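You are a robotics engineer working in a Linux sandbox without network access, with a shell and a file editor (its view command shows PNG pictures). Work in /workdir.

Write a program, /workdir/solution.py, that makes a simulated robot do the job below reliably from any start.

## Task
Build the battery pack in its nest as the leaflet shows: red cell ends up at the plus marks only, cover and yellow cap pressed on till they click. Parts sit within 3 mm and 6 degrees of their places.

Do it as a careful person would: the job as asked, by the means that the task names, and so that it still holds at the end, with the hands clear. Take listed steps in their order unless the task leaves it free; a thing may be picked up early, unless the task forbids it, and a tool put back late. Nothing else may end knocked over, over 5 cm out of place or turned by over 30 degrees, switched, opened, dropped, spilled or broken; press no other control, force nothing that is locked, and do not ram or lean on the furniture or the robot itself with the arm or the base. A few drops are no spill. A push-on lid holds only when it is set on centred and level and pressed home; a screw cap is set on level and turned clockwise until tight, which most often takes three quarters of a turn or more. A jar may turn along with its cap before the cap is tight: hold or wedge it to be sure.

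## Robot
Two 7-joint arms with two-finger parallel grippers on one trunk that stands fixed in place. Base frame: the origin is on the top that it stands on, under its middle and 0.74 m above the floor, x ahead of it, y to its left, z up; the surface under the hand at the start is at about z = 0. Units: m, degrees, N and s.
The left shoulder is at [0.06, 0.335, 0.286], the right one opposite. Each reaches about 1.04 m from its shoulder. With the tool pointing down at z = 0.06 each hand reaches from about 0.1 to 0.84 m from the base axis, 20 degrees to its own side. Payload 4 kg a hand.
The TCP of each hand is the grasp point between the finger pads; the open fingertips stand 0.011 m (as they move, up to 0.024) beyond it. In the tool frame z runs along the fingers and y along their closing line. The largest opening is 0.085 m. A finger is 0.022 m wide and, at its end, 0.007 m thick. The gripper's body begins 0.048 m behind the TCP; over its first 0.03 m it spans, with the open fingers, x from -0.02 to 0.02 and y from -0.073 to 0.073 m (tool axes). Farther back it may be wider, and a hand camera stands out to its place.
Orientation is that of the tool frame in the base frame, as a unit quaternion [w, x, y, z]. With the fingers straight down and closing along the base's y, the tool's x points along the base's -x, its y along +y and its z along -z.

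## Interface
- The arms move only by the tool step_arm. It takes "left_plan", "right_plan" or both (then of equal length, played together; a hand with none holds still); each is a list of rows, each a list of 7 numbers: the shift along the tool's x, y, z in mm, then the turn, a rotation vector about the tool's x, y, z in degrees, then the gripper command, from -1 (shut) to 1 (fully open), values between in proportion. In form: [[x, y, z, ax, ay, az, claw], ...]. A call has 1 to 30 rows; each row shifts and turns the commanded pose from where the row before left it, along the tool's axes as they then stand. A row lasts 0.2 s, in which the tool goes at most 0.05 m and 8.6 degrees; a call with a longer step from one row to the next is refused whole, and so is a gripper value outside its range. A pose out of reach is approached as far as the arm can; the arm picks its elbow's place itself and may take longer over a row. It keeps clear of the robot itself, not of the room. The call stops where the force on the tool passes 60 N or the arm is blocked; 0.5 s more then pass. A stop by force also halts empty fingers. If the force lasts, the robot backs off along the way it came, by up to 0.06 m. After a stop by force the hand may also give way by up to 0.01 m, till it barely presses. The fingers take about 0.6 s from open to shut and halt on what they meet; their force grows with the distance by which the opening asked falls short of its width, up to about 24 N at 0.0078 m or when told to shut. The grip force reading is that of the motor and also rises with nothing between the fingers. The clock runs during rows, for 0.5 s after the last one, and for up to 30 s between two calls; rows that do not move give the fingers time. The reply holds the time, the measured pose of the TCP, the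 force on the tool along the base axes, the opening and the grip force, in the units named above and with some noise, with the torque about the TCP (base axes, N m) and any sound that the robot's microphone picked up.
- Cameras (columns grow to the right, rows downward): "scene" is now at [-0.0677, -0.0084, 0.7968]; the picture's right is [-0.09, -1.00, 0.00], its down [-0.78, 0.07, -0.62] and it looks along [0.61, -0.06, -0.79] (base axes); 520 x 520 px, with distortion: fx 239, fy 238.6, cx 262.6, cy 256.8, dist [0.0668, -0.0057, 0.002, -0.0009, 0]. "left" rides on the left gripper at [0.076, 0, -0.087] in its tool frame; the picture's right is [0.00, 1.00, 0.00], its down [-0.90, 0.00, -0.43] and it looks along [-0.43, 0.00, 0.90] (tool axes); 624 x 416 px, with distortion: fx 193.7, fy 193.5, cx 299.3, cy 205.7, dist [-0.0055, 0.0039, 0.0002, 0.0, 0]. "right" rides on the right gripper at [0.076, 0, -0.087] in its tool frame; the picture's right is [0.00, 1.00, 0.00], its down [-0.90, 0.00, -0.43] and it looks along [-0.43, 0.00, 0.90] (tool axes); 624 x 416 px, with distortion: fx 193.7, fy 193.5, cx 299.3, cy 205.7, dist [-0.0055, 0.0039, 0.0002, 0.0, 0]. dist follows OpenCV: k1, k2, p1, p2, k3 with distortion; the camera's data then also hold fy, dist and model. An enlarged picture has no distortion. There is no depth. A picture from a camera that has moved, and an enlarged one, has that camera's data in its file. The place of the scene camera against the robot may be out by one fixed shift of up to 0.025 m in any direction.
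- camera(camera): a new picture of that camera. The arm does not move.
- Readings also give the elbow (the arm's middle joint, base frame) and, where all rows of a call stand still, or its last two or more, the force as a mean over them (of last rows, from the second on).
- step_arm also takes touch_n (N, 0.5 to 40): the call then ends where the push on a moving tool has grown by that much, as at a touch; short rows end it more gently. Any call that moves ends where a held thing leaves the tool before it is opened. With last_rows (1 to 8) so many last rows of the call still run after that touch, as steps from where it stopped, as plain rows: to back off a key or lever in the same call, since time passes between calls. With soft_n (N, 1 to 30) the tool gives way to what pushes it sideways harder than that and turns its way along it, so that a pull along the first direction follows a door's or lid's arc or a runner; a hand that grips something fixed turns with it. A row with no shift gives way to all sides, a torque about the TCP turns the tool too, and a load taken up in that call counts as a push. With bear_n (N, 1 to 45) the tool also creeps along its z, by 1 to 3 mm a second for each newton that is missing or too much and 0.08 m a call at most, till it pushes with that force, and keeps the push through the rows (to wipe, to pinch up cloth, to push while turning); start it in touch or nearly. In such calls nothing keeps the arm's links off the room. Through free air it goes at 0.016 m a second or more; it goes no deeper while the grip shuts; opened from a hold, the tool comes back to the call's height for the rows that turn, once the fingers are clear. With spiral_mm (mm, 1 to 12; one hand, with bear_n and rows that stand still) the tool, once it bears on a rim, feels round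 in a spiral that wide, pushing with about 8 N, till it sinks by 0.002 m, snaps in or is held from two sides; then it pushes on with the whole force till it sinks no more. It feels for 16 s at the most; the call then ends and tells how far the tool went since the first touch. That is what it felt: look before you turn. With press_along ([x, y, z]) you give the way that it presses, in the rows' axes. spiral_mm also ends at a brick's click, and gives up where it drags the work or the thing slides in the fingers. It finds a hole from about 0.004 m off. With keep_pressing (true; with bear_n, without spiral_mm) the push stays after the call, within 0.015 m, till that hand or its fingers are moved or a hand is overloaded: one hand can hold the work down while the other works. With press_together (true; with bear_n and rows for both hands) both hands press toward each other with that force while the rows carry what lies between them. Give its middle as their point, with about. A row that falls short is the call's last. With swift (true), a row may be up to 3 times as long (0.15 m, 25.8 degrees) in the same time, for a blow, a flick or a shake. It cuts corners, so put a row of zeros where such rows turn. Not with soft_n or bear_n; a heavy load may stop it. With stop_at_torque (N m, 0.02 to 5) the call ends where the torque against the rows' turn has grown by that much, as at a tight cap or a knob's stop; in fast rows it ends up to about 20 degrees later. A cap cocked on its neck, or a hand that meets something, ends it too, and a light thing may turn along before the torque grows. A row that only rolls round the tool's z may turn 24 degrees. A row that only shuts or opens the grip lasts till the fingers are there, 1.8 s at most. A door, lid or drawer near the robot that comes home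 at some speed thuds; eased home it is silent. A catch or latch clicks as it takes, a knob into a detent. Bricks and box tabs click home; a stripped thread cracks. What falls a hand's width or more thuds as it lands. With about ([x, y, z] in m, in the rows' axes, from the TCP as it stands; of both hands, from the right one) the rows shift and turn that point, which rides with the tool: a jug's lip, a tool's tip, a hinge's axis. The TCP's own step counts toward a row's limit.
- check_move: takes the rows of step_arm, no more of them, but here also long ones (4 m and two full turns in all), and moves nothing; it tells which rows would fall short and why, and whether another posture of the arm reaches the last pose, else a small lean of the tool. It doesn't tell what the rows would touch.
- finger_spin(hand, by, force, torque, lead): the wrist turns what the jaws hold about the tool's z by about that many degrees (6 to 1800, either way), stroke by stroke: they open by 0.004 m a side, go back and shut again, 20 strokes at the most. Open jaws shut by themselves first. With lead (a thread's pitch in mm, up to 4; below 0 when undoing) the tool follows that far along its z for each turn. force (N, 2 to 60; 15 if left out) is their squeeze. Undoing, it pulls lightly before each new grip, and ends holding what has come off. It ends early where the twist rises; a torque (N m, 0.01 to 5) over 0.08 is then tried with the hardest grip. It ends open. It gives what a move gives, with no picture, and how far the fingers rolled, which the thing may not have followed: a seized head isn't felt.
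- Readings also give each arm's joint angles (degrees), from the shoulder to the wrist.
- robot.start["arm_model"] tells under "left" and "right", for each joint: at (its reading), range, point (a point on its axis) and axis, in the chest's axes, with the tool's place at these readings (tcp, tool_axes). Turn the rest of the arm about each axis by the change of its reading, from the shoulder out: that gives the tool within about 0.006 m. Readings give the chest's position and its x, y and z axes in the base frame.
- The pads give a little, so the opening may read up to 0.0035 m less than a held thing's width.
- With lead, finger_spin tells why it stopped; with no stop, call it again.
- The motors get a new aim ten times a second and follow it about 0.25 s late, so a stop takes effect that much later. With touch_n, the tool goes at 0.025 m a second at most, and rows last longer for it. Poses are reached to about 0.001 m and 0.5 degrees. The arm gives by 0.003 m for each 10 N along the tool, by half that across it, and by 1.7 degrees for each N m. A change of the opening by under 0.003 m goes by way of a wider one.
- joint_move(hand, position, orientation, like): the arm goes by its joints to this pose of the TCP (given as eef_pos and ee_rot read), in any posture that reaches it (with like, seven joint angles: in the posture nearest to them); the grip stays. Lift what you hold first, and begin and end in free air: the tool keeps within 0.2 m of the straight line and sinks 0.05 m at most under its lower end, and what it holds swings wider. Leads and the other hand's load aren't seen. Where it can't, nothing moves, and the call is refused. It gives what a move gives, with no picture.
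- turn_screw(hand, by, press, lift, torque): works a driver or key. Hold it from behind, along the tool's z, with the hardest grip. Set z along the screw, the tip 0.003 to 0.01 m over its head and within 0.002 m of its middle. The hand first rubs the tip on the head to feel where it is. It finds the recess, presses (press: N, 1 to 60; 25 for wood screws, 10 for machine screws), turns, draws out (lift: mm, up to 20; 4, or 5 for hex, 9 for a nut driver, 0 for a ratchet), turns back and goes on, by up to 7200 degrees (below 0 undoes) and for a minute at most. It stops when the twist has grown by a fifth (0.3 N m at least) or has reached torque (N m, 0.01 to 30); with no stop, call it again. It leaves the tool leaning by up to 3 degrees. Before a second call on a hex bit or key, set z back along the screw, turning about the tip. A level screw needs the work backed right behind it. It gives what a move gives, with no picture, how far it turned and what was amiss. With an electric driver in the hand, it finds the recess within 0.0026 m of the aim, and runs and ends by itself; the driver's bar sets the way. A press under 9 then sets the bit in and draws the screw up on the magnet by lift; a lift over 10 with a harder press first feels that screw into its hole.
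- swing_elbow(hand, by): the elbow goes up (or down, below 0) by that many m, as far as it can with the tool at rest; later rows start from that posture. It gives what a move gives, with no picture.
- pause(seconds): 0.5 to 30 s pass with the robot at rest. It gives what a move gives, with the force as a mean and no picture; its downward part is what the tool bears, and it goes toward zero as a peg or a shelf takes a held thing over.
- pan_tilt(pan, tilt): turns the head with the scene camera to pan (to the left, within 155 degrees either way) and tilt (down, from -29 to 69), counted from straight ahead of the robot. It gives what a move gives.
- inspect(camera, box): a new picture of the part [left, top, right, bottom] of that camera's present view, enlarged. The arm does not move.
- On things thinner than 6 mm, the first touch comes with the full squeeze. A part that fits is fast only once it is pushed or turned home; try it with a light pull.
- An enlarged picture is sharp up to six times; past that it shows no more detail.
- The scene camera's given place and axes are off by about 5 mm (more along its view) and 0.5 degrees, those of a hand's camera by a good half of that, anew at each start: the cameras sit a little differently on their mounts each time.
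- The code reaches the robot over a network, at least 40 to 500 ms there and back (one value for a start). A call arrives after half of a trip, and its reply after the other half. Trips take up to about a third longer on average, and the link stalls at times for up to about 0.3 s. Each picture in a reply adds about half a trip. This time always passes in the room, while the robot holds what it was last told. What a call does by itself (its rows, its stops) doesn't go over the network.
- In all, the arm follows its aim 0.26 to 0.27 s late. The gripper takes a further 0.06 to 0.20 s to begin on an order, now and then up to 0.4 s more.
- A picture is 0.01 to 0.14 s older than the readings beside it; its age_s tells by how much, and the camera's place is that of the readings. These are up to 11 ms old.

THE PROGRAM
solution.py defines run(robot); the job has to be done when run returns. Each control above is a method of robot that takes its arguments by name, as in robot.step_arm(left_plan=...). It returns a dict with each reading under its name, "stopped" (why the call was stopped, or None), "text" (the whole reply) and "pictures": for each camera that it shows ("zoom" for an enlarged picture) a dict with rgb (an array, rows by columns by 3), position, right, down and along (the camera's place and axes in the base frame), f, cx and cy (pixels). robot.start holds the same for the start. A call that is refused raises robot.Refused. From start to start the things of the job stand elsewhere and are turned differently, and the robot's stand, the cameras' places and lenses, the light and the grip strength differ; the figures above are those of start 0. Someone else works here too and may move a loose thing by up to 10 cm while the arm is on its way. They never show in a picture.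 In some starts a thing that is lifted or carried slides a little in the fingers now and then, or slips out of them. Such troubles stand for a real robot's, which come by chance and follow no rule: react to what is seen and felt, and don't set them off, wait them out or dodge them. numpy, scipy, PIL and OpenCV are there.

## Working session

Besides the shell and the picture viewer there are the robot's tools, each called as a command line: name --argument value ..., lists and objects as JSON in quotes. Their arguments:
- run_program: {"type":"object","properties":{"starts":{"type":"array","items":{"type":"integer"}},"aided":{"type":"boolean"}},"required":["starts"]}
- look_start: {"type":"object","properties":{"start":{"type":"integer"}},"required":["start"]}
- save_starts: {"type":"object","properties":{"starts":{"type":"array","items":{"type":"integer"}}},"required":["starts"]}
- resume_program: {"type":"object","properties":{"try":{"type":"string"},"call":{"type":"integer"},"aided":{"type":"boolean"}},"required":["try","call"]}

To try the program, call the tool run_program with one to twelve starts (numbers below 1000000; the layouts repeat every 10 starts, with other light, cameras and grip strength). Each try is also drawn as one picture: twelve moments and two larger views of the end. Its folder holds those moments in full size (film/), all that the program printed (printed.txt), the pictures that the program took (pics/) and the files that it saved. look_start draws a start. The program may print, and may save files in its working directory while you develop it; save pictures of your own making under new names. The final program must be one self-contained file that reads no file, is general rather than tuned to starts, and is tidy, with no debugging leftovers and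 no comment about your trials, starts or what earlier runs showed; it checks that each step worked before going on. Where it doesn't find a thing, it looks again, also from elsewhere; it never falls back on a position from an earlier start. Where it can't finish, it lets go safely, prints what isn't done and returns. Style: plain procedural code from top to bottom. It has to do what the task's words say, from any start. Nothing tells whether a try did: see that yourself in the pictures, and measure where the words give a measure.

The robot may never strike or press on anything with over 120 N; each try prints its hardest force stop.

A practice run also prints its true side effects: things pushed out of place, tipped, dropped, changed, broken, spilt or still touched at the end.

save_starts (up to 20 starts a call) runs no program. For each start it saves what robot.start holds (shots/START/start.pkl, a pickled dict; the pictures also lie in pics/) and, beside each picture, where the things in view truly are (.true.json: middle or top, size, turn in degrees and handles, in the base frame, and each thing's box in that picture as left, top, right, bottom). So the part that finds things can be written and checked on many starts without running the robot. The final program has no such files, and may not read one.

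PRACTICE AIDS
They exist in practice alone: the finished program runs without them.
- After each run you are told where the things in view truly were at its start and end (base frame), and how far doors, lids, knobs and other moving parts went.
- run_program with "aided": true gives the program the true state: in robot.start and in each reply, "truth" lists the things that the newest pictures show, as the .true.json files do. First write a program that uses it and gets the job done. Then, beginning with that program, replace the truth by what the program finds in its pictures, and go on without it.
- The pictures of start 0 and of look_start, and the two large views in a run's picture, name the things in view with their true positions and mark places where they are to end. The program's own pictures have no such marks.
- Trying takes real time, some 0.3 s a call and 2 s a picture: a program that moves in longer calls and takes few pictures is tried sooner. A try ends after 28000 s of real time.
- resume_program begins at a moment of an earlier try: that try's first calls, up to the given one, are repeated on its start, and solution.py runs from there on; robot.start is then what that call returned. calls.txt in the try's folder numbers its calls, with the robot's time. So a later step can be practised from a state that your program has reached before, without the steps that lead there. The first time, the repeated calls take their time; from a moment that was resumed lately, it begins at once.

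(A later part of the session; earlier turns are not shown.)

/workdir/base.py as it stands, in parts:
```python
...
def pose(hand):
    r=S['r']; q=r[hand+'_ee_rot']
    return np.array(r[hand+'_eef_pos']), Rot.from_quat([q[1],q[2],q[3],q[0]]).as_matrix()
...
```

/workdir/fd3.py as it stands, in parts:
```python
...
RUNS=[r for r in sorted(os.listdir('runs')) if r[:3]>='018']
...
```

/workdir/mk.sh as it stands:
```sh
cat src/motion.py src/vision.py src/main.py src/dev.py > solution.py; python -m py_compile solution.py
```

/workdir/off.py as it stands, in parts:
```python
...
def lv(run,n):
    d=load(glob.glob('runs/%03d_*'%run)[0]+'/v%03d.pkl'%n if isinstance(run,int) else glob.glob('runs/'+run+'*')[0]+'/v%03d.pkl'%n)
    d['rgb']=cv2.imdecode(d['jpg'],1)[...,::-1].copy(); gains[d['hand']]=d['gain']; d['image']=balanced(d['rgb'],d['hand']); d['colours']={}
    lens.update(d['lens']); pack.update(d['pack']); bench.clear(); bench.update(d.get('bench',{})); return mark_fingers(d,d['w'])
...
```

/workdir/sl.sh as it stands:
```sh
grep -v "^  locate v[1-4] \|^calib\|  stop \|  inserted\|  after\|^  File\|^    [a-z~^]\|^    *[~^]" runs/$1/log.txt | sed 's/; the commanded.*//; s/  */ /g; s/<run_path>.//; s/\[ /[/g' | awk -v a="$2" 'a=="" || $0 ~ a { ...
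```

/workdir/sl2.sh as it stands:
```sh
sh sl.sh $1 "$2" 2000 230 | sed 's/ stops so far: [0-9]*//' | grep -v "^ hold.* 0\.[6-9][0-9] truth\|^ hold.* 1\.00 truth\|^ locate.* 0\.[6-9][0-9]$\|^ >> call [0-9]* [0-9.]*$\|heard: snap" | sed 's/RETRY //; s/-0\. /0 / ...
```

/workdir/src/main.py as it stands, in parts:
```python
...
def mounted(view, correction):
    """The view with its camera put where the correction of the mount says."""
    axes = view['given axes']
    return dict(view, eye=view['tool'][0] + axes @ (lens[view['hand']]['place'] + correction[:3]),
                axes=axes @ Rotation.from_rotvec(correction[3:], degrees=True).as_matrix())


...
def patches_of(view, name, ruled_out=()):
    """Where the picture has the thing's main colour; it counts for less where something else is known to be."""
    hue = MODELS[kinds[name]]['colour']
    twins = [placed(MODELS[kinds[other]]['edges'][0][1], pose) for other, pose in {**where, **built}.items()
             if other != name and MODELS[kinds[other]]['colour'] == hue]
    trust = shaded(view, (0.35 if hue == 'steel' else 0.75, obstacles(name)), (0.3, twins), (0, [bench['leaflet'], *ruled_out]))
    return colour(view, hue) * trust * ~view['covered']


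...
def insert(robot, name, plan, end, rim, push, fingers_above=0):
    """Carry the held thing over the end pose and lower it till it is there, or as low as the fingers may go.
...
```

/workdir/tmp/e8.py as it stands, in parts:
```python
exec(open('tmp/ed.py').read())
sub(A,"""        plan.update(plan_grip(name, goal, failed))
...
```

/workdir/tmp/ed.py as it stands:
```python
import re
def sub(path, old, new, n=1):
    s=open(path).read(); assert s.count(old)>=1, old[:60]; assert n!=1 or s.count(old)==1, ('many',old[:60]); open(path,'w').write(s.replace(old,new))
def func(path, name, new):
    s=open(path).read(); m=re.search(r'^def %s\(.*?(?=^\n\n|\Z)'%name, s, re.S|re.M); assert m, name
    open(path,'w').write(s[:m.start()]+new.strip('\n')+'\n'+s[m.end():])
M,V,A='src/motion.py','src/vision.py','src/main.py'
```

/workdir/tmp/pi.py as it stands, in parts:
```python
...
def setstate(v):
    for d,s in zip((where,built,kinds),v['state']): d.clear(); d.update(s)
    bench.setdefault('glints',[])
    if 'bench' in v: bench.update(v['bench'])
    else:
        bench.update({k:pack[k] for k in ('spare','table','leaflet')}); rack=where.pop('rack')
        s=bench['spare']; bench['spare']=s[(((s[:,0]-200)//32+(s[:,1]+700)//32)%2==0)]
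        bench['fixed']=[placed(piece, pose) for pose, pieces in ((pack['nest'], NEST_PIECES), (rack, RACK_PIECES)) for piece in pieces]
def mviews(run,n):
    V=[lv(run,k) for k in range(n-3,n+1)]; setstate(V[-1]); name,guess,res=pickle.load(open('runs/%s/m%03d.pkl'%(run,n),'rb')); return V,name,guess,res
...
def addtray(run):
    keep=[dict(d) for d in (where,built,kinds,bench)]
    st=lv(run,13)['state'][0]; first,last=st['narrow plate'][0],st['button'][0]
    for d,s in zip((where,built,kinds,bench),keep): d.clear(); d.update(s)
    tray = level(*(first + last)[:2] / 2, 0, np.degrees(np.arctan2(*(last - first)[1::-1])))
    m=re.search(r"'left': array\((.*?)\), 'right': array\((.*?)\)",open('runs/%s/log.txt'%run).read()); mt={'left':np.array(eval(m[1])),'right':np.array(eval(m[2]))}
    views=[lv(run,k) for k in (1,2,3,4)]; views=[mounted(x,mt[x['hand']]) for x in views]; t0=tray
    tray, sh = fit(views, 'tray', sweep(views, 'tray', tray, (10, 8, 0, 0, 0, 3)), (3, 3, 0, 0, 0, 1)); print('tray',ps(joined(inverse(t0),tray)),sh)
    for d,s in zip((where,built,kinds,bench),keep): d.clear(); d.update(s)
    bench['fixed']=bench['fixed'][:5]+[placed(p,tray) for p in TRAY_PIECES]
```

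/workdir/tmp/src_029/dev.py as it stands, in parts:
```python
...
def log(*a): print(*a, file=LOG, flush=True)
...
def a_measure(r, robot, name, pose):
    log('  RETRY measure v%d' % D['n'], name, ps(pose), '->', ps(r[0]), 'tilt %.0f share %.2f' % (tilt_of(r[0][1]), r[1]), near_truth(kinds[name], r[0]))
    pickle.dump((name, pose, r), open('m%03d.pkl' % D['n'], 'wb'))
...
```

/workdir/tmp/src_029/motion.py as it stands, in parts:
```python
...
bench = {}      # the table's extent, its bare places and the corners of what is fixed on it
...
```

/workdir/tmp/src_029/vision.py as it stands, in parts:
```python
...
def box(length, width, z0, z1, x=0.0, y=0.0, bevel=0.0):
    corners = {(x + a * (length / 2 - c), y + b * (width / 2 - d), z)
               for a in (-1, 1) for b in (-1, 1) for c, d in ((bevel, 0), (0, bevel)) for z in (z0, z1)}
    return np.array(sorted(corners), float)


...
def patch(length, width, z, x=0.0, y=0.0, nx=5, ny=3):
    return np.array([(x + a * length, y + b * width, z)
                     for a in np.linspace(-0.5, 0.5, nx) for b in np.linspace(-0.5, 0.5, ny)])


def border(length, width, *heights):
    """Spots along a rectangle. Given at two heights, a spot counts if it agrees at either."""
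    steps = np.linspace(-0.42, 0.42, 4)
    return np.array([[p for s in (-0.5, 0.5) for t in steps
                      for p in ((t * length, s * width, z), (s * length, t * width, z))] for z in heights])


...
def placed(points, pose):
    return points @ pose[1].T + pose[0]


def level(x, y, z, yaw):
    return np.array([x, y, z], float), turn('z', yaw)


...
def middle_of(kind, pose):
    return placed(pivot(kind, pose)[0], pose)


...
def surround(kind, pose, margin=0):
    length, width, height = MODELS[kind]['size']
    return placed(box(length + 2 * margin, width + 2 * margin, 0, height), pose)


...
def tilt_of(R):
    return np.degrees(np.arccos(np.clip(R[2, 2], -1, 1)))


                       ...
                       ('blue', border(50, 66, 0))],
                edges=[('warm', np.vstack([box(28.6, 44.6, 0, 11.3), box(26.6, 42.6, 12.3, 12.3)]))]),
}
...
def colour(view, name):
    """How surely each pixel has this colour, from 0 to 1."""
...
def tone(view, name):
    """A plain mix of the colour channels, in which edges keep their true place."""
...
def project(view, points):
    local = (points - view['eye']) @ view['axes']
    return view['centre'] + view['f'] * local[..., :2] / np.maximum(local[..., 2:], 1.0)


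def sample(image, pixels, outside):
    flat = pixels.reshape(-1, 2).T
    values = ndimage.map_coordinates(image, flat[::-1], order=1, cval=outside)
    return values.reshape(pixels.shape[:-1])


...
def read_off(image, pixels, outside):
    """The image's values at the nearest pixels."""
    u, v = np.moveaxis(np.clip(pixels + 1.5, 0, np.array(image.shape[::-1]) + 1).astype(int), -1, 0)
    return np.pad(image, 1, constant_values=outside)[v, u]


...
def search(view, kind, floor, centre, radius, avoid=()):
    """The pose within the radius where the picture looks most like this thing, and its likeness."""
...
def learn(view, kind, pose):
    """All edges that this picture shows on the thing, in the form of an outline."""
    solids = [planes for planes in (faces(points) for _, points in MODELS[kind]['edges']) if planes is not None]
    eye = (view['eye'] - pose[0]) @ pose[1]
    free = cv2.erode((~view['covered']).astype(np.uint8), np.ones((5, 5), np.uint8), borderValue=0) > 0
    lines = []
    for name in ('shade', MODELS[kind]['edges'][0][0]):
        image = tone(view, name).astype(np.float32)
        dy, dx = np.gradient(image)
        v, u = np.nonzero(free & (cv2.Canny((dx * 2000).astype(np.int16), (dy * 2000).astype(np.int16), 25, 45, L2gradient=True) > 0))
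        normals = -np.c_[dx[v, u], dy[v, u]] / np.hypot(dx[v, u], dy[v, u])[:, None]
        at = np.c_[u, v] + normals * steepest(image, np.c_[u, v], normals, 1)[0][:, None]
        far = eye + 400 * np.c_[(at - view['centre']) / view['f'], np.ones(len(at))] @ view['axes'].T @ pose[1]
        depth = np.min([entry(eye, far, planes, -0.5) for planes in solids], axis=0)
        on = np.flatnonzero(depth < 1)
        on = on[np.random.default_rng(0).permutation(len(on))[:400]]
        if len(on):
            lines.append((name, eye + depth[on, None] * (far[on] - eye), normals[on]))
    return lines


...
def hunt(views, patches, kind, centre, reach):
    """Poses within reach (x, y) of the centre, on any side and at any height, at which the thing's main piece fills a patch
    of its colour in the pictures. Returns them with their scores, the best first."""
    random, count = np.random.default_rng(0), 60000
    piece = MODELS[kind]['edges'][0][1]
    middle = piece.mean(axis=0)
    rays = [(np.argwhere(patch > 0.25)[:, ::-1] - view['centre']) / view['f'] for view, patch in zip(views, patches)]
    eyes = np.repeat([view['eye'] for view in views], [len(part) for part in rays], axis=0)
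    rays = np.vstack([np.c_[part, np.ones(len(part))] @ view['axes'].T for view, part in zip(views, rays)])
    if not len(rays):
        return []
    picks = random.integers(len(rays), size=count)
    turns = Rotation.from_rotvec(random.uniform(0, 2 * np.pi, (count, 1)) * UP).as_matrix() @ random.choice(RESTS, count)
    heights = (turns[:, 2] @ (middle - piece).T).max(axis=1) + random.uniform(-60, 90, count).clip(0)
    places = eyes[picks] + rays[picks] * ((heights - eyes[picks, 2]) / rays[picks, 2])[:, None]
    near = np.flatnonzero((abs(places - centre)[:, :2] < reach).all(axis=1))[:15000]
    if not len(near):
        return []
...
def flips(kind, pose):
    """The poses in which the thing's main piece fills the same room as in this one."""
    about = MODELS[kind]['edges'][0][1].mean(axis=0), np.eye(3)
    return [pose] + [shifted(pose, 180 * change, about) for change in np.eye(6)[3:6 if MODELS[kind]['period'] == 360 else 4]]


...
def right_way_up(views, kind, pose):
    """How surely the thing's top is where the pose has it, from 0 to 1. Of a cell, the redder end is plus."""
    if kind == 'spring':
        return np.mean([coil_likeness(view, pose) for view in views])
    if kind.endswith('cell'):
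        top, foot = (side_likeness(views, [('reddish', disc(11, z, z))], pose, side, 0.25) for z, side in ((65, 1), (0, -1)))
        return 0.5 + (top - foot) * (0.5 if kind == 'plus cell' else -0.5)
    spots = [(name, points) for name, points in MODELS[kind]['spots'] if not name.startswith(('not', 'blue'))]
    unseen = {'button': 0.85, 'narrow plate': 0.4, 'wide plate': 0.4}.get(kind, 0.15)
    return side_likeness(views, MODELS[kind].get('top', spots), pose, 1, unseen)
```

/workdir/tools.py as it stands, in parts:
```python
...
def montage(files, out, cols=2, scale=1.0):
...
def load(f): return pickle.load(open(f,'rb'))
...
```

```bash
cd /workdir && sh sl2.sh 029_start4 "^cap" 40
```

```text
cap call 379 t 812.9
 locate v94 cap [422.9 -499.5 0 ][0 0 119.2] 1.00
 picked right psi 119 grip [0 0 25] held [-0.1 0 25.7] w 44.7 f 20.9 lean 0 
 INJECT drop cap f 0.66 row 11 21
 Trouble: the cap has left the fingers call 388
 locate v96 cap none 0.00
 hunt v97 cap [373.7 -254.5 16 ][-179.8 5.3 98.6] 0.89
 measure v101 cap [373.7 -254.5 16 ][-179.8 5.3 98.6] -> [372.9 -252.8 1.6][0 0 99.1] tilt 0 share 0.91 truth pack cell [40.1 159.8 35.2] tilt 0 yaw 90.0
 picked right psi 279 grip [0 0 25] held [0.1 0 24.9] w 45.2 f 20.9 lean 0 
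 Trouble: the cap does not go in call 506
 set_down [552 -524 0][0 0 180] got [1.5 0.2 1.2]
 locate v120 cap [552.9 -524 0 ][0 0 -0.1] 1.00
 measure v124 cap [552.9 -524 0 ][0 0 -0.1] -> [553 -523.8 1.2][0 0 -0.2] tilt 0 share 0.96 truth pack cell [-115 430.8 35.7] tilt 0 yaw 91.0
 locate v125 cap [553.2 -524 1.2][0 0 -0.2] 1.00
 picked right psi 180 grip [0 0 25] held [0.9 0 25.2] w 44.7 f 20.9 lean 0 
 Trouble: the cap does not go in call 616
 set_down [552 -524 0][0 0 180] got [-0.1 -0.2 0.8]
 locate v142 cap [551.2 -524.3 0 ][0 0 179.6] 1.00
 measure v146 cap [551.2 -524.3 0 ][0 0 179.6] -> [551.4 -524.2 1.4][0 0 179.6] tilt 0 share 0.98 truth pack cell [-113.4 432.2 35.5] tilt 0 yaw 91.0
 locate v147 cap [551.9 -524.1 1.4][0 0 179.6] 1.00
 picked right psi 180 grip [0 0 25] held [0 0 23.8] w 44.7 f 20.8 lean 0 
 Trouble: the cap does not go in call 729
 set_down [552 -524 0][0 0 180] got [-1 -0.5 1.4]
 locate v164 cap [550 -524.6 0 ][0 0 -0.2] 1.00
 measure v168 cap [550 -524.6 0 ][0 0 -0.2] -> [550.3 -524.4 1.4][0 0 179.8] tilt 0 share 0.96 truth pack cell [-112.3 432.4 35.5] tilt 0 yaw 91.0
 picked right psi 180 grip [0 0 25] held [0 0 25.4] w 44.9 f 20.6 lean 0 
 Trouble: the cap does not go in call 840
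 set_down [552 -524 0][0 0 180] got [0.8 0.6 1.3]
 measure v190 cap [552.3 -524 0 ][0 0 179.6] -> [552.6 -523.9 1.4][0 0 179.7] tilt 0 share 0.96 truth pack cell [-114.6 431.9 35.5] tilt 0 yaw 91.0
 locate v191 cap [553 -523.9 1.4][0 0 -0.3] 1.00
 picked right psi 179 grip [0 0 25] held [0.5 0 25.3] w 44.6 f 20.8 lean 0 
 Trouble: the cap does not go in call 957
 set_down [552 -524 0][0 0 180] got [-1.4 -0.5 1.4]
 measure v212 cap [549.5 -524.7 0 ][0 0 -0.3] -> [549.9 -524.6 1.4][0 0 179.7] tilt 0 share 0.96 truth pack cell [-111.9 432.6 35.4] tilt 0 yaw 91.0
 locate v213 cap [550.4 -524.8 1.4][0 0 179.7] 1.00
 picked right psi 180 grip [0 0 25] held [0 0 25.4] w 44.9 f 20.9 lean 0 
 Trouble: the cap does not go in call 1072
 set_down [552 -524 0][0 0 0] got [-1.1 0.9 1 ]
 locate v230 cap [549.8 -523.1 0 ][0 0 -0.1] 1.00
 measure v234 cap [549.8 -523.1 0 ][0 0 -0.1] -> [550.1 -523.2 1.3][0 0 -0.1] tilt 0 share 1.00 truth pack cell [-112.1 431.2 35.5] tilt 0 yaw 91.0
```

```bash
cd /workdir && cat > tmp/t.py <<'E'
exec(open('tmp/pi.py').read())
run='029_start4'
ims=[]
for n in (94,97,98,99,100,101,102,120,121,122):
    v=lv(run,n); ims.append(cv2.resize(v['rgb'],(450,300)))
montage(ims,'tmp/m.png',3,1)
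run='029_start2'
ims=[]
for n in (181,182,183,187,188,189,190,191,192):
    v=lv(run,n); ims.append(cv2.resize(v['rgb'],(540,360)))
montage(ims,'tmp/m2.png',3,1)
E
timeout 200 python tmp/t.py
```

```text
(no output)
```

View /workdir/tmp/m.png

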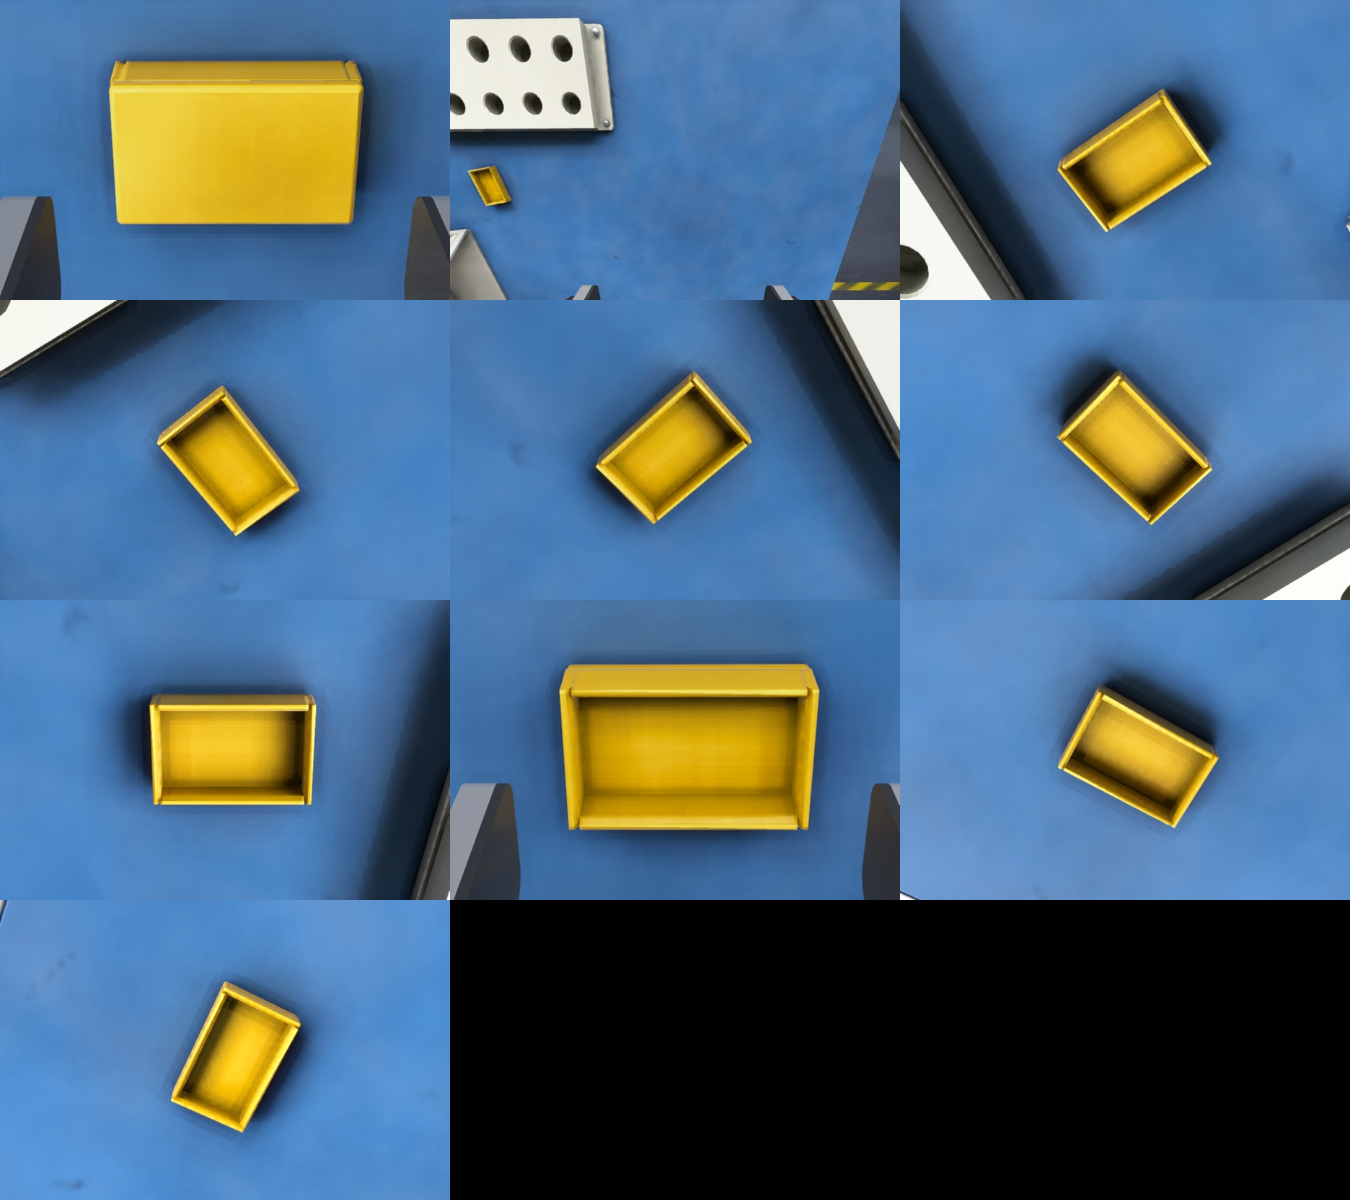

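View /workdir/tmp/m2.png

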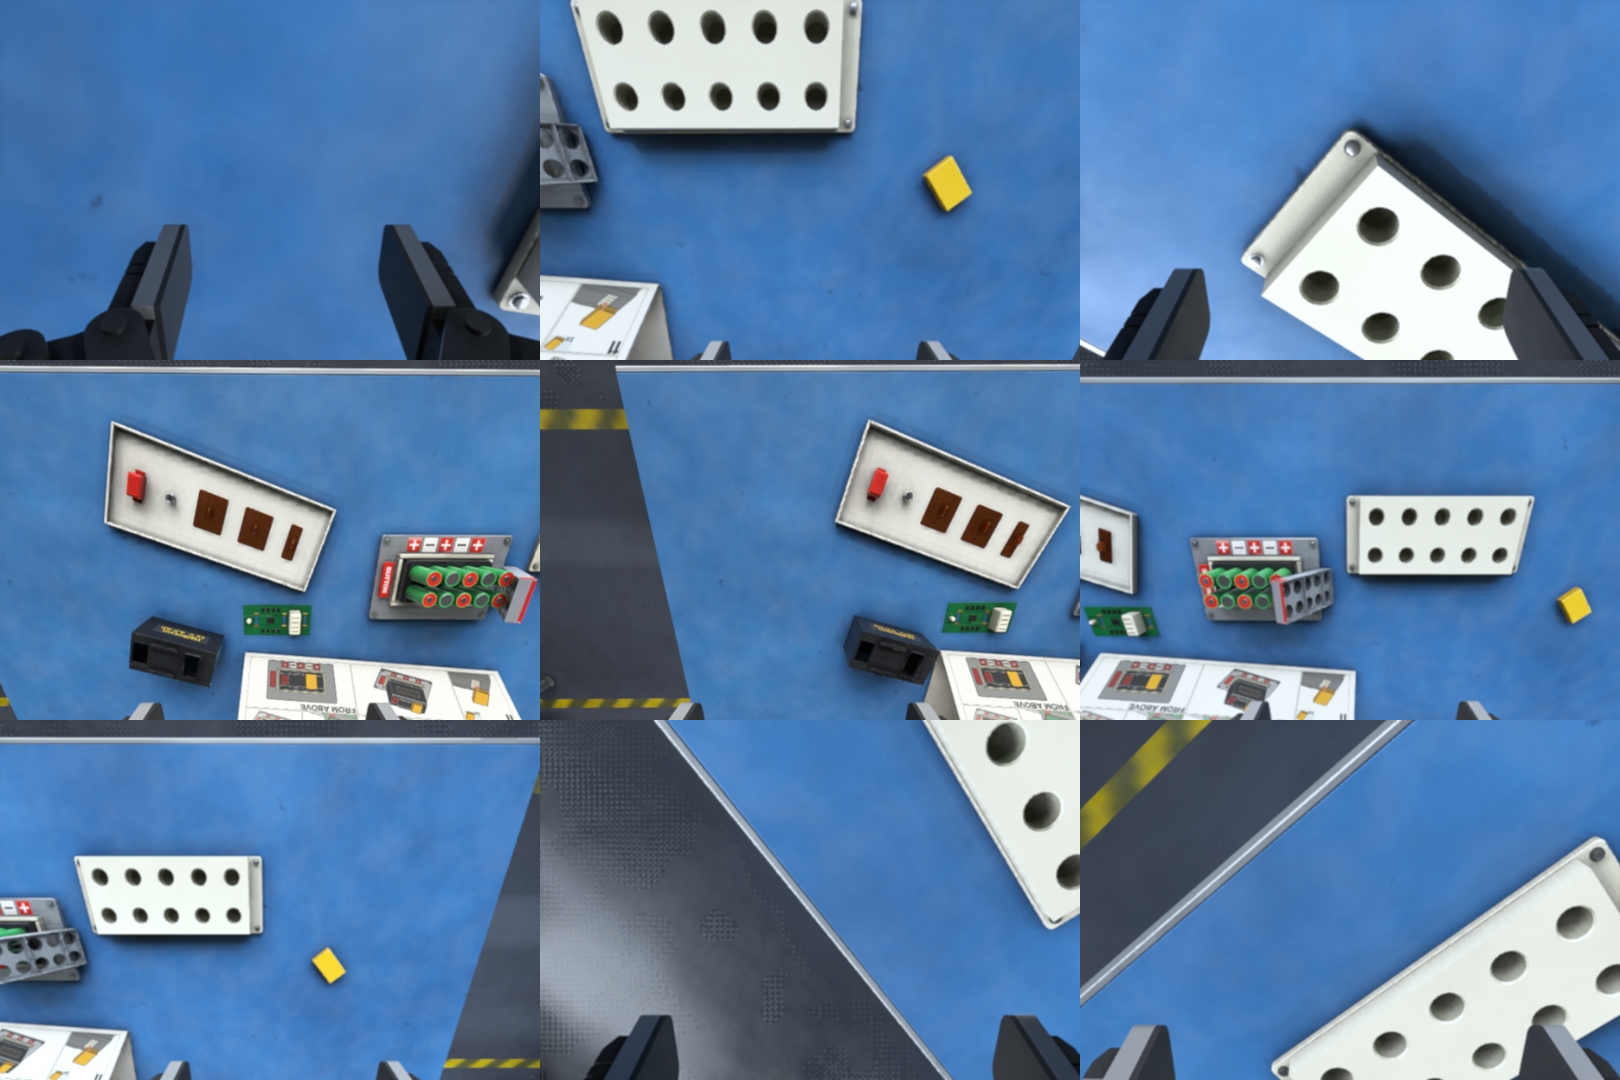

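```bash
cd /workdir && cat fd3.py | head -40; cat tmp/pm2.py; grep -l "measure v[0-9]* cap" runs/*/log.txt | tr '\n' ' '; grep -l "measure v[0-9]* frame" runs/*/log.txt | tr '\n' ' '
```

```text
exec(open('off.py').read())
import os
RUNS=[r for r in sorted(os.listdir('runs')) if r[:3]>='018']
def data(kind,which=('hover','ref','hold'),limit=8):
    out=[]
    for run in RUNS:
        hs=[h for h in holds(run) if h['kind']==kind][:1]
        for h in hs:
            a,held=nominal(run,h)
            if 'hover' in which: out.append((lv(run,h['ref']-1),h['pose']))
            if 'ref' in which: out.append((a,joined(a['tool'],held)))
            if 'hold' in which and h['views']:
                b=lv(run,h['views'][0]); out.append((b,joined(b['tool'],held)))
    return out
def dims(kind,f,par,D,spans=(1.5,1,.7),lim=(4,4,0,0,0,3)):
    keys=list(par); x=np.array([par[k] for k in keys],float); D=list(D)
    def setm(x): MODELS[kind]['edges']=f(**dict(zip(keys,x)))
    for span in spans:
        setm(x); base=MODELS[kind]['edges']
        D=[(v,fit([v],kind,sweep([v],kind,p,lim) if span==spans[0] else p,lim)[0]) for v,p in D]
        # per piece edges, with marks as barycentric combos
        E=[]
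        for v,p in D:
            e=edges_near(v,kind,p,span); n=len(e); 
            idx=[];W=[]
            for m in e[:,:3]:
                best=None
                for i,(nm,P) in enumerate(base):
                    if nm is None: continue
                    A=P[:,None];B=P[None]; d=B-A; L=(d*d).sum(-1)+1e-9; t=(((m-A)*d).sum(-1)/L).clip(0,1); r=np.linalg.norm(A+t[...,None]*d-m,axis=-1)
                    a,b=np.unravel_index(r.argmin(),r.shape)
                    if best is None or r[a,b]<best[0]-1e-6: best=(r[a,b],i,a,b,t[a,b])
                idx.append(best[1:])
            E.append((e,np.array(idx)))
        off=np.cumsum([0]+[len(P) for _,P in base])
        def res(z,split=False):
            P=np.vstack([P for _,P in f(**dict(zip(keys,z[:len(keys)])))]); out=[]
            for k,((v,p),(e,ix)) in enumerate(zip(D,E)):
                i=off[ix[:,0].astype(int)]; m=P[i+ix[:,1].astype(int)]*(1-ix[:,3:])+P[i+ix[:,2].astype(int)]*ix[:,3:]
                c=z[len(keys)+3*k:][:3]
exec(open('tmp/pi.py').read())
F=sorted(glob.glob('runs/%s*/m*.pkl'%sys.argv[2]))
for f in F[int(sys.argv[1])::2]:
    run,n=f.split('/')[1],int(f[-7:-4])
    if run[-2:] in ('53','58') and n not in (59,67,72,145,151) or not re.search(sys.argv[3],pickle.load(open(f,'rb'))[0]): continue
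    V,name,g,r=mviews(run,n); K=kinds[name]; t=time.time()
    p,s=pose_in(V,name,g); t1=time.time()
    print(run[-2:],n,name,K[:4],middle_of(K,p).round(),'tilt %.0f (was %.0f, turned %.0f) share %.2f (was %.2f) up %.2f'%(tilt_of(p[1]),tilt_of(r[0][1]),np.degrees(np.arccos(np.clip(p[1][:,2]@r[0][1][:,2],-1,1))),s,r[1],right_way_up(V,K,p)),ntruth(V[-1],K,p),'%.0fs'%(t1-t),flush=True)
runs/020_start49/log.txt runs/022_start59/log.txt runs/029_start4/log.txt runs/029_start6/log.txt runs/020_start42/log.txt runs/022_start59/log.txt runs/025_start63/log.txt runs/029_start2/log.txt runs/029_start3/log.txt 
```

```bash
cd /workdir && cat > tmp/t.py <<'E'
exec(open('tmp/pi.py').read())
def cues(v,pose):
    out=[]
    P=placed(patch(21,37,12.3,nx=7,ny=11),pose); px=project(v,P)
    out.append(read_off(colour(v,'edged'),px,0).mean())
    s=sample(tone(v,'shade'),px,np.nan); out.append(np.nanstd(s)); 
    out.append(read_off(colour(v,'edged'),project(v,placed(border(21,37,12.3)[0],pose)),0).mean())
    return np.round(out,2)
np.set_printoptions(precision=2)
for f in sorted(glob.glob('runs/*/m*.pkl')):
    run,n=f.split('/')[1],int(f[-7:-4])
    try: name,g,r=pickle.load(open(f,'rb'))
    except Exception: continue
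    if name!='cap' or (run=='029_start4' and n>150): continue
    V,name,g,r=mviews(run,n); p=r[0]
    if tilt_of(p[1])>120: p=flips('cap',p)[1]
    print(run,n,'tilt %.0f share %.2f'%(tilt_of(r[0][1]),r[1]),middle_of('cap',p).round(),*[cues(v,p) for v in V])
for run in RUNS[-40:]:
    try: L=open('runs/%s/log.txt'%run).read()
    except Exception: continue
    m=re.findall(r'locate v(\d+) cap \[(.*?)\]\[(.*?)\] ([\d.]+)',L)
    m=[x for x in m if int(x[0])>20 and float(x[3])>.5][:1]
    for n,a,b,s in m:
        v=lv(run,int(n)); a=list(map(float,a.split())); b=list(map(float,b.split()))
        print(run,n,cues(v,level(*a,b[2])),end='; ')
E
timeout 500 python tmp/t.py
```

```text
020_start49 120 tilt 0 share 1.00 [ 552. -123.    6.] [0.51 0.23 0.64] [0.5  0.19 0.89] [0.41 0.17 0.81] [0.51 0.19 0.9 ]
022_start59 101 tilt 0 share 0.95 [ 567. -551.    6.] [0.   0.01 0.  ] [0.   0.01 0.  ] [0. 0. 0.] [0.   0.01 0.  ]
029_start4 101 tilt 0 share 0.91 [ 373. -253.    8.] [0.48 0.2  0.67] [0.47 0.16 0.88] [0.49 0.18 0.87] [0.52 0.23 0.8 ]
029_start4 124 tilt 0 share 0.96 [ 553. -524.    7.] [0.53 0.22 0.73] [0.58 0.17 0.93] [0.51 0.14 0.93] [0.55 0.21 0.76]
029_start4 146 tilt 0 share 0.98 [ 551. -524.    8.] [0.53 0.22 0.7 ] [0.58 0.17 0.9 ] [0.52 0.14 0.96] [0.54 0.21 0.76]
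029_start6 134 tilt 9 share 0.96 [432.  30. 108.] [0.   0.01 0.  ] [0.   0.01 0.  ] [0. 0. 0.] [0.   0.01 0.  ]
029_start6 141 tilt 8 share 0.91 [432.  29. 108.] [0.   0.01 0.  ] [0.   0.01 0.  ] [0. 0. 0.] [0.   0.01 0.  ]
025_start61 156 [0.   0.03 0.  ]; 025_start62 82 [0.   0.02 0.  ]; 025_start63 96 [0.   0.01 0.  ]; 025_start64 82 [0.   0.03 0.  ]; 025_start65 103 [0.   0.03 0.  ]; 025_start66 82 [0.   0.02 0.  ]; 025_start67 82 [0.   0.02 0.  ]; 025_start68 115 [0.   0.01 0.  ]; 025_start69 81 [0.   0.01 0.  ]; 025_start70 82 [0. 0. 0.]; 029_start0 142 [0.   0.03 0.  ]; 029_start1 149 [0.   0.01 0.  ]; 029_start3 110 [0.   0.01 0.  ]; 029_start4 94 [0.   0.03 0.  ]; 029_start5 92 [0.   0.03 0.  ]; 029_start6 123 [0.   0.03 0.  ]; 029_start7 113 [0.   0.04 0.  ]; 029_start8 110 [0. 0. 0.]; 029_start9 81 [0.   0.01 0.  ]; 
```

```bash
cd /workdir && cat > tmp/e.py <<'E'
exec(open('tmp/ed.py').read())
sub(V,"""                edges=[('warm', np.vstack([box(28.6, 44.6, 0, 11.3), box(26.6, 42.6, 12.3, 12.3)]))]),""","""                edges=[('warm', np.vstack([box(28.6, 44.6, 0, 11.3), box(26.6, 42.6, 12.3, 12.3)]))],
                top=[('not edged', border(21, 37, 12.3))]),""")
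sub(V,"{'button': 0.85, 'narrow plate': 0.4, 'wide plate': 0.4}","{'button': 0.85, 'cap': 0.6, 'narrow plate': 0.4, 'wide plate': 0.4}")
sub(V,"""def sample(image""","""def rays_of(view, pixels):
    \"\"\"The lines of sight through these pixels, in the axes of the base.\"\"\"
    return np.insert((pixels - view['centre']) / view['f'], 2, 1, axis=-1) @ view['axes'].T


def sample(image""")
sub(V,"""far = eye + 400 * np.c_[(at - view['centre']) / view['f'], np.ones(len(at))] @ view['axes'].T @ pose[1]""","""far = eye + 400 * rays_of(view, at) @ pose[1]""")
sub(V,"""    rays = [(np.argwhere(patch > 0.25)[:, ::-1] - view['centre']) / view['f'] for view, patch in zip(views, patches)]
    eyes = np.repeat([view['eye'] for view in views], [len(part) for part in rays], axis=0)
    rays = np.vstack([np.c_[part, np.ones(len(part))] @ view['axes'].T for view, part in zip(views, rays)])
""","""    rays = [rays_of(view, np.argwhere(patch > 0.25)[:, ::-1]) for view, patch in zip(views, patches)]
    eyes, rays = np.repeat([view['eye'] for view in views], [len(part) for part in rays], axis=0), np.vstack(rays)
""")
sub(A,"""    \"\"\"Where the picture has the thing's main colour; it counts for less where something else is known to be.\"\"\"""","""    \"\"\"Where the picture has the thing's main colour over the table; it counts for less where something else is known to be.\"\"\"""")
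sub(A,"""    return colour(view, hue) * trust * ~view['covered']""","""    rays, (centre, reach) = rays_of(view, np.indices(trust.shape[::-1]).T), bench['table']
    ground = view['eye'] - rays * view['eye'][2] / rays[..., 2:]
    return colour(view, hue) * trust * ~view['covered'] * (abs(ground - centre)[..., :2] < reach + [-5, 55]).all(axis=2)""")
E
python tmp/e.py && sh mk.sh && cat off.py | head -20 && cat > tmp/t.py <<'E'
exec(open('tmp/pi.py').read())
run='029_start2'; name='frame'
ims=[]
for ns in ((182,),(187,188,189,190)):
    V=[lv(run,n) for n in ns]; setstate(V[-1]); print(bench['table'])
    ro=[]
    for k in range(4):
        P=[patches_of(v,name,ro) for v in V]
        f=hunt(V,P,'frame',*bench['table']); print(ns,middle_of('frame',f[0][0]).round(),'tilt %.0f %.2f'%(tilt_of(f[0][0][1]),f[0][1]))
        if not k: ims+= [cv2.resize(np.dstack([(p*255).astype(np.uint8)]*3),(540,360)) for p in P]
        ro.append(surround('frame',f[0][0],4))
montage(ims,'tmp/m.png',3,1)
E
timeout 300 python tmp/t.py; timeout 200 python tmp/pm2.py 0 02 '^cap' | head; 
```

```text
import sys,time
from tools import montage,load,glob,C0,Image
exec(open('src/motion.py').read()+open('src/vision.py').read())
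np.set_printoptions(precision=2,suppress=True,linewidth=200)
CAM=np.load('tmp/cam.npy')
def mkview(f,hand=None,cal=True):
    p=load(f); hand=hand or p['hand']; t,R=p['tcp']
    if abs(t).max()<5: t=t*1000
    C=np.stack([p['right'],p['down'],p['along']],1); m=(CAM[:6] if hand=='left' else CAM[6:])*cal
    eye=t+C@C0.T@(np.array([76.4,0,-86.6])+m[:3]); C=C@Rotation.from_rotvec(m[3:],degrees=True).as_matrix()
    w=p.get('w',85)
    return mark_fingers(dict(rgb=p['rgb'],image=balanced(p['rgb'],hand),colours={},eye=eye,axes=C,f=p['f'],centre=np.array([p['cx'],p['cy']]),tool=(t,R)),w)
def draw(view,kind,pose,im=None,edges=True):
    im=np.ascontiguousarray(view['rgb'].copy()) if im is None else im
    if pose is None: return im
    if edges:
        e=edges_near(view,kind,pose,1.0); m=misfit(view,pose,e)
        for q,c,d in zip(project(view,placed(e[:,:3],pose)),e[:,7],m):
            cv2.circle(im,tuple((q*16).astype(int)),20,(0,255,255) if c and abs(d)<0.5 else (255,0,255),-1,cv2.LINE_AA,4)
    else:
(array([422., -24.,   0.]), array([222., 616.]))
(182,) [ 486. -410.   41.] tilt 94 0.50
(182,) [ 404. -128.   31.] tilt 158 0.26
(182,) [ 430. -266.   37.] tilt 96 0.32
(182,) [ 461. -222.   39.] tilt 96 0.29
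(array([422., -24.,   0.]), array([222., 616.]))
(187, 188, 189, 190) [558. 270.  27.] tilt 95 0.39
(187, 188, 189, 190) [387. -36.  42.] tilt 107 0.36
(187, 188, 189, 190) [521. 161.  37.] tilt 94 0.34
(187, 188, 189, 190) [ 430. -141.   59.] tilt 96 0.35
59 101 cap cap [ 567. -551.    7.] tilt 0 (was 0, turned 0) share 0.94 (was 0.95) up 1.00  3s
t4 124 cap cap [ 553. -524.    6.] tilt 178 (was 0, turned 178) share 0.97 (was 0.96) up 0.60  3s
t4 168 cap cap [ 550. -524.    7.] tilt 179 (was 0, turned 179) share 0.96 (was 0.96) up 0.60  3s
t4 212 cap cap [ 550. -525.    7.] tilt 178 (was 0, turned 178) share 0.96 (was 0.96) up 0.60  3s
t4 256 cap cap [ 554. -524.    7.] tilt 178 (was 0, turned 178) share 0.98 (was 0.98) up 0.60  3s
t6 141 cap cap [432.  29. 108.] tilt 8 (was 8, turned 0) share 0.91 (was 0.91) up 1.00  3s
```

View /workdir/tmp/m.png

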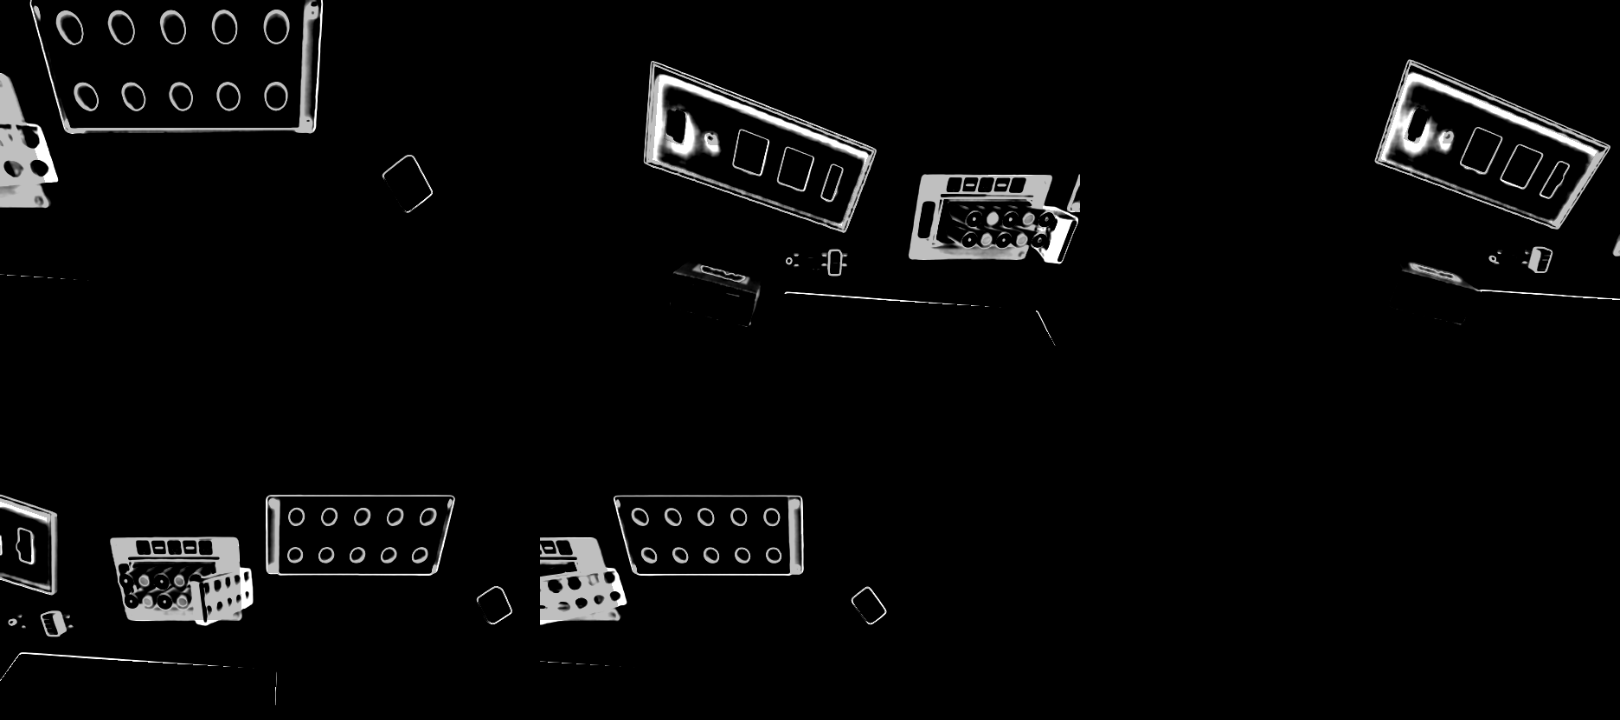

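```bash
cd /workdir && grep -h ">> call" runs/02[0-5]*/log.txt | sed 's/.*>> call [0-9]* [0-9.]* //' | sed 's/[0-9.]\+/N/g' | cut -c1-150 | sort | uniq -c | sort -rn | head -20; for r in runs/02[0-5]*/; do grep -H -A1 "leave\|left the tool\|slipped" $r/log.txt | grep "stop " | sed 's/.log.txt-//' | cut -c6-100; done | head -50
```

```text
    263 stops so far: N
     42 hardest press of base, trunk or arm so far: N N stops so far: N
     32 heard: snap
     15 stopped in row N (right hand): the held thing left the tool; the commanded pose is now the measured one
      3 stopped in row N (left hand): the held thing left the tool; the commanded pose is now the measured one
      3 heard: thud
      2 stops so far: N stopped in row N (right hand): the arm was blocked (hand on the other arm); the commanded pose is now the measured one
      2 heard: thud stops so far: N
      2 heard: thud stopped in row N (left hand): the held thing left the tool; the commanded pose is now the measured one
      1 the right upper arm leant on something, up to N N
      1 the left forearm leant on something, up to N N hardest press of base, trunk or arm so far: N N stops so far: N stopped in row N (left hand): the arm w
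      1 stops so far: N stopped in row N (right hand): the held thing left the tool; the commanded pose is now the measured one
      1 heard: thud stopped in row N (right hand): the held thing left the tool; the commanded pose is now the measured one
020_start41/    stop 165 [ 456.3 -180.3  183. ] [2.7, -2.7, -0.3] w 0.0
020_start41/    stop 463 [552.8 -58.9  60.9] [-0.4, -1.0, 0.3] w 0.0
022_start47/    stop 35 [348.4 -63.2  57.7] [-0.3, 0.0, -0.6] w 0.0
022_start47/    stop 56 [411.9  29.5  74.1] [0.1, 0.0, 0.2] w 0.0001
022_start47/    stop 565 [574.7  70.3  86.7] [2.0, 2.2, 1.2] w 0.0001
022_start51/    stop 181 [ 447.6 -223.3  167. ] [0.3, -1.4, 0.1] w 0.0
022_start51/    stop 252 [ 476.4 -245.8  108.6] [-0.2, 0.0, -0.4] w 0.0001
022_start58/    stop 184 [ 462.5 -383.9  104.8] [-0.4, -0.1, -0.1] w 0.0001
022_start58/    stop 293 [ 509.  -524.4   98.6] [0.7, 0.7, -0.6] w 0.0
022_start59/    stop 199 [ 336.6 -499.    49.4] [0.2, -0.1, -0.3] w 0.0
022_start59/    stop 220 [ 366.7 -370.9   54.1] [0.5, 0.0, 0.0] w 0.0001
022_start59/    stop 382 [ 524.5 -434.2   70. ] [-0.3, 1.7, 0.1] w 0.0001
025_start61/    stop 218 [424.7 -91.9 133.3] [0.0, 0.7, -0.7] w 0.0001
025_start61/    stop 314 [423.7 -89.8 121.6] [-5.1, 0.0, 9.8] w 0.0
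025_start63/    stop 202 [ 378.7 -219.5   69.6] [0.7, 0.3, 0.4] w 0.0
025_start63/    stop 293 [384.5  75.2 103.8] [-0.1, 0.1, 1.6] w 0.0
025_start65/    stop 74 [ 508.  -156.9  103.7] [0.2, 0.2, 0.1] w 0.0
025_start65/    stop 157 [ 509.6 -284.9  104.3] [0.0, -0.9, 0.4] w 0.0002
025_start65/    stop 328 [383.6 142.  146.8] [0.8, -0.3, 0.1] w 0.0004
025_start68/    stop 36 [ 379.  -256.8   57.3] [0.4, -0.3, 0.3] w 0.0
025_start68/    stop 124 [437.  -50.8 175.1] [0.4, -0.9, 0.7] w 0.0
025_start68/    stop 394 [442.3  68.9  73.9] [2.1, -0.7, 2.2] w 0.0002grep: runs/023_start52//log.txt: No such file or directory
grep: runs/024_start52//log.txt: No such file or directory
```

```bash
cd /workdir && cat > tmp/t.py <<'E'
exec(open('tmp/pi.py').read())
run='029_start2'
a,b=lv(run,3),lv(run,189); print(a['tool'][0],b['tool'][0],a['f'],b['f'],a['centre'],b['centre'])
ims=[]
for i,j in ((3,189),(4,190),(1,187)):
    a,b=lv(run,i),lv(run,j)
    rays=rays_of(b,np.indices(b['covered'].shape[::-1]).T); ground=b['eye']-rays*b['eye'][2]/rays[...,2:]
    m=re.search(r"'left': array\((.*?)\), 'right': array\((.*?)\)",open('runs/%s/log.txt'%run).read()); mt={'left':np.array(eval(m[1])),'right':np.array(eval(m[2]))}
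    a=mounted(a,mt[a['hand']])
    old=cv2.remap(a['image'],project(a,ground).astype(np.float32),None,cv2.INTER_LINEAR)
    d=abs(old-b['image']).max(axis=2)
    ims+=[cv2.resize((x*255).clip(0,255).astype(np.uint8),(540,360)) for x in (old,b['image'],np.dstack([d*4]*3))]
montage(ims,'tmp/m.png',3,1)
E
timeout 300 python tmp/t.py
```

```text
[ 420.3 -189.9  330.4] [ 420.6 -188.7  330.2] 322.4 322.4 [312.4 343.3] [312.4 343.3]
```

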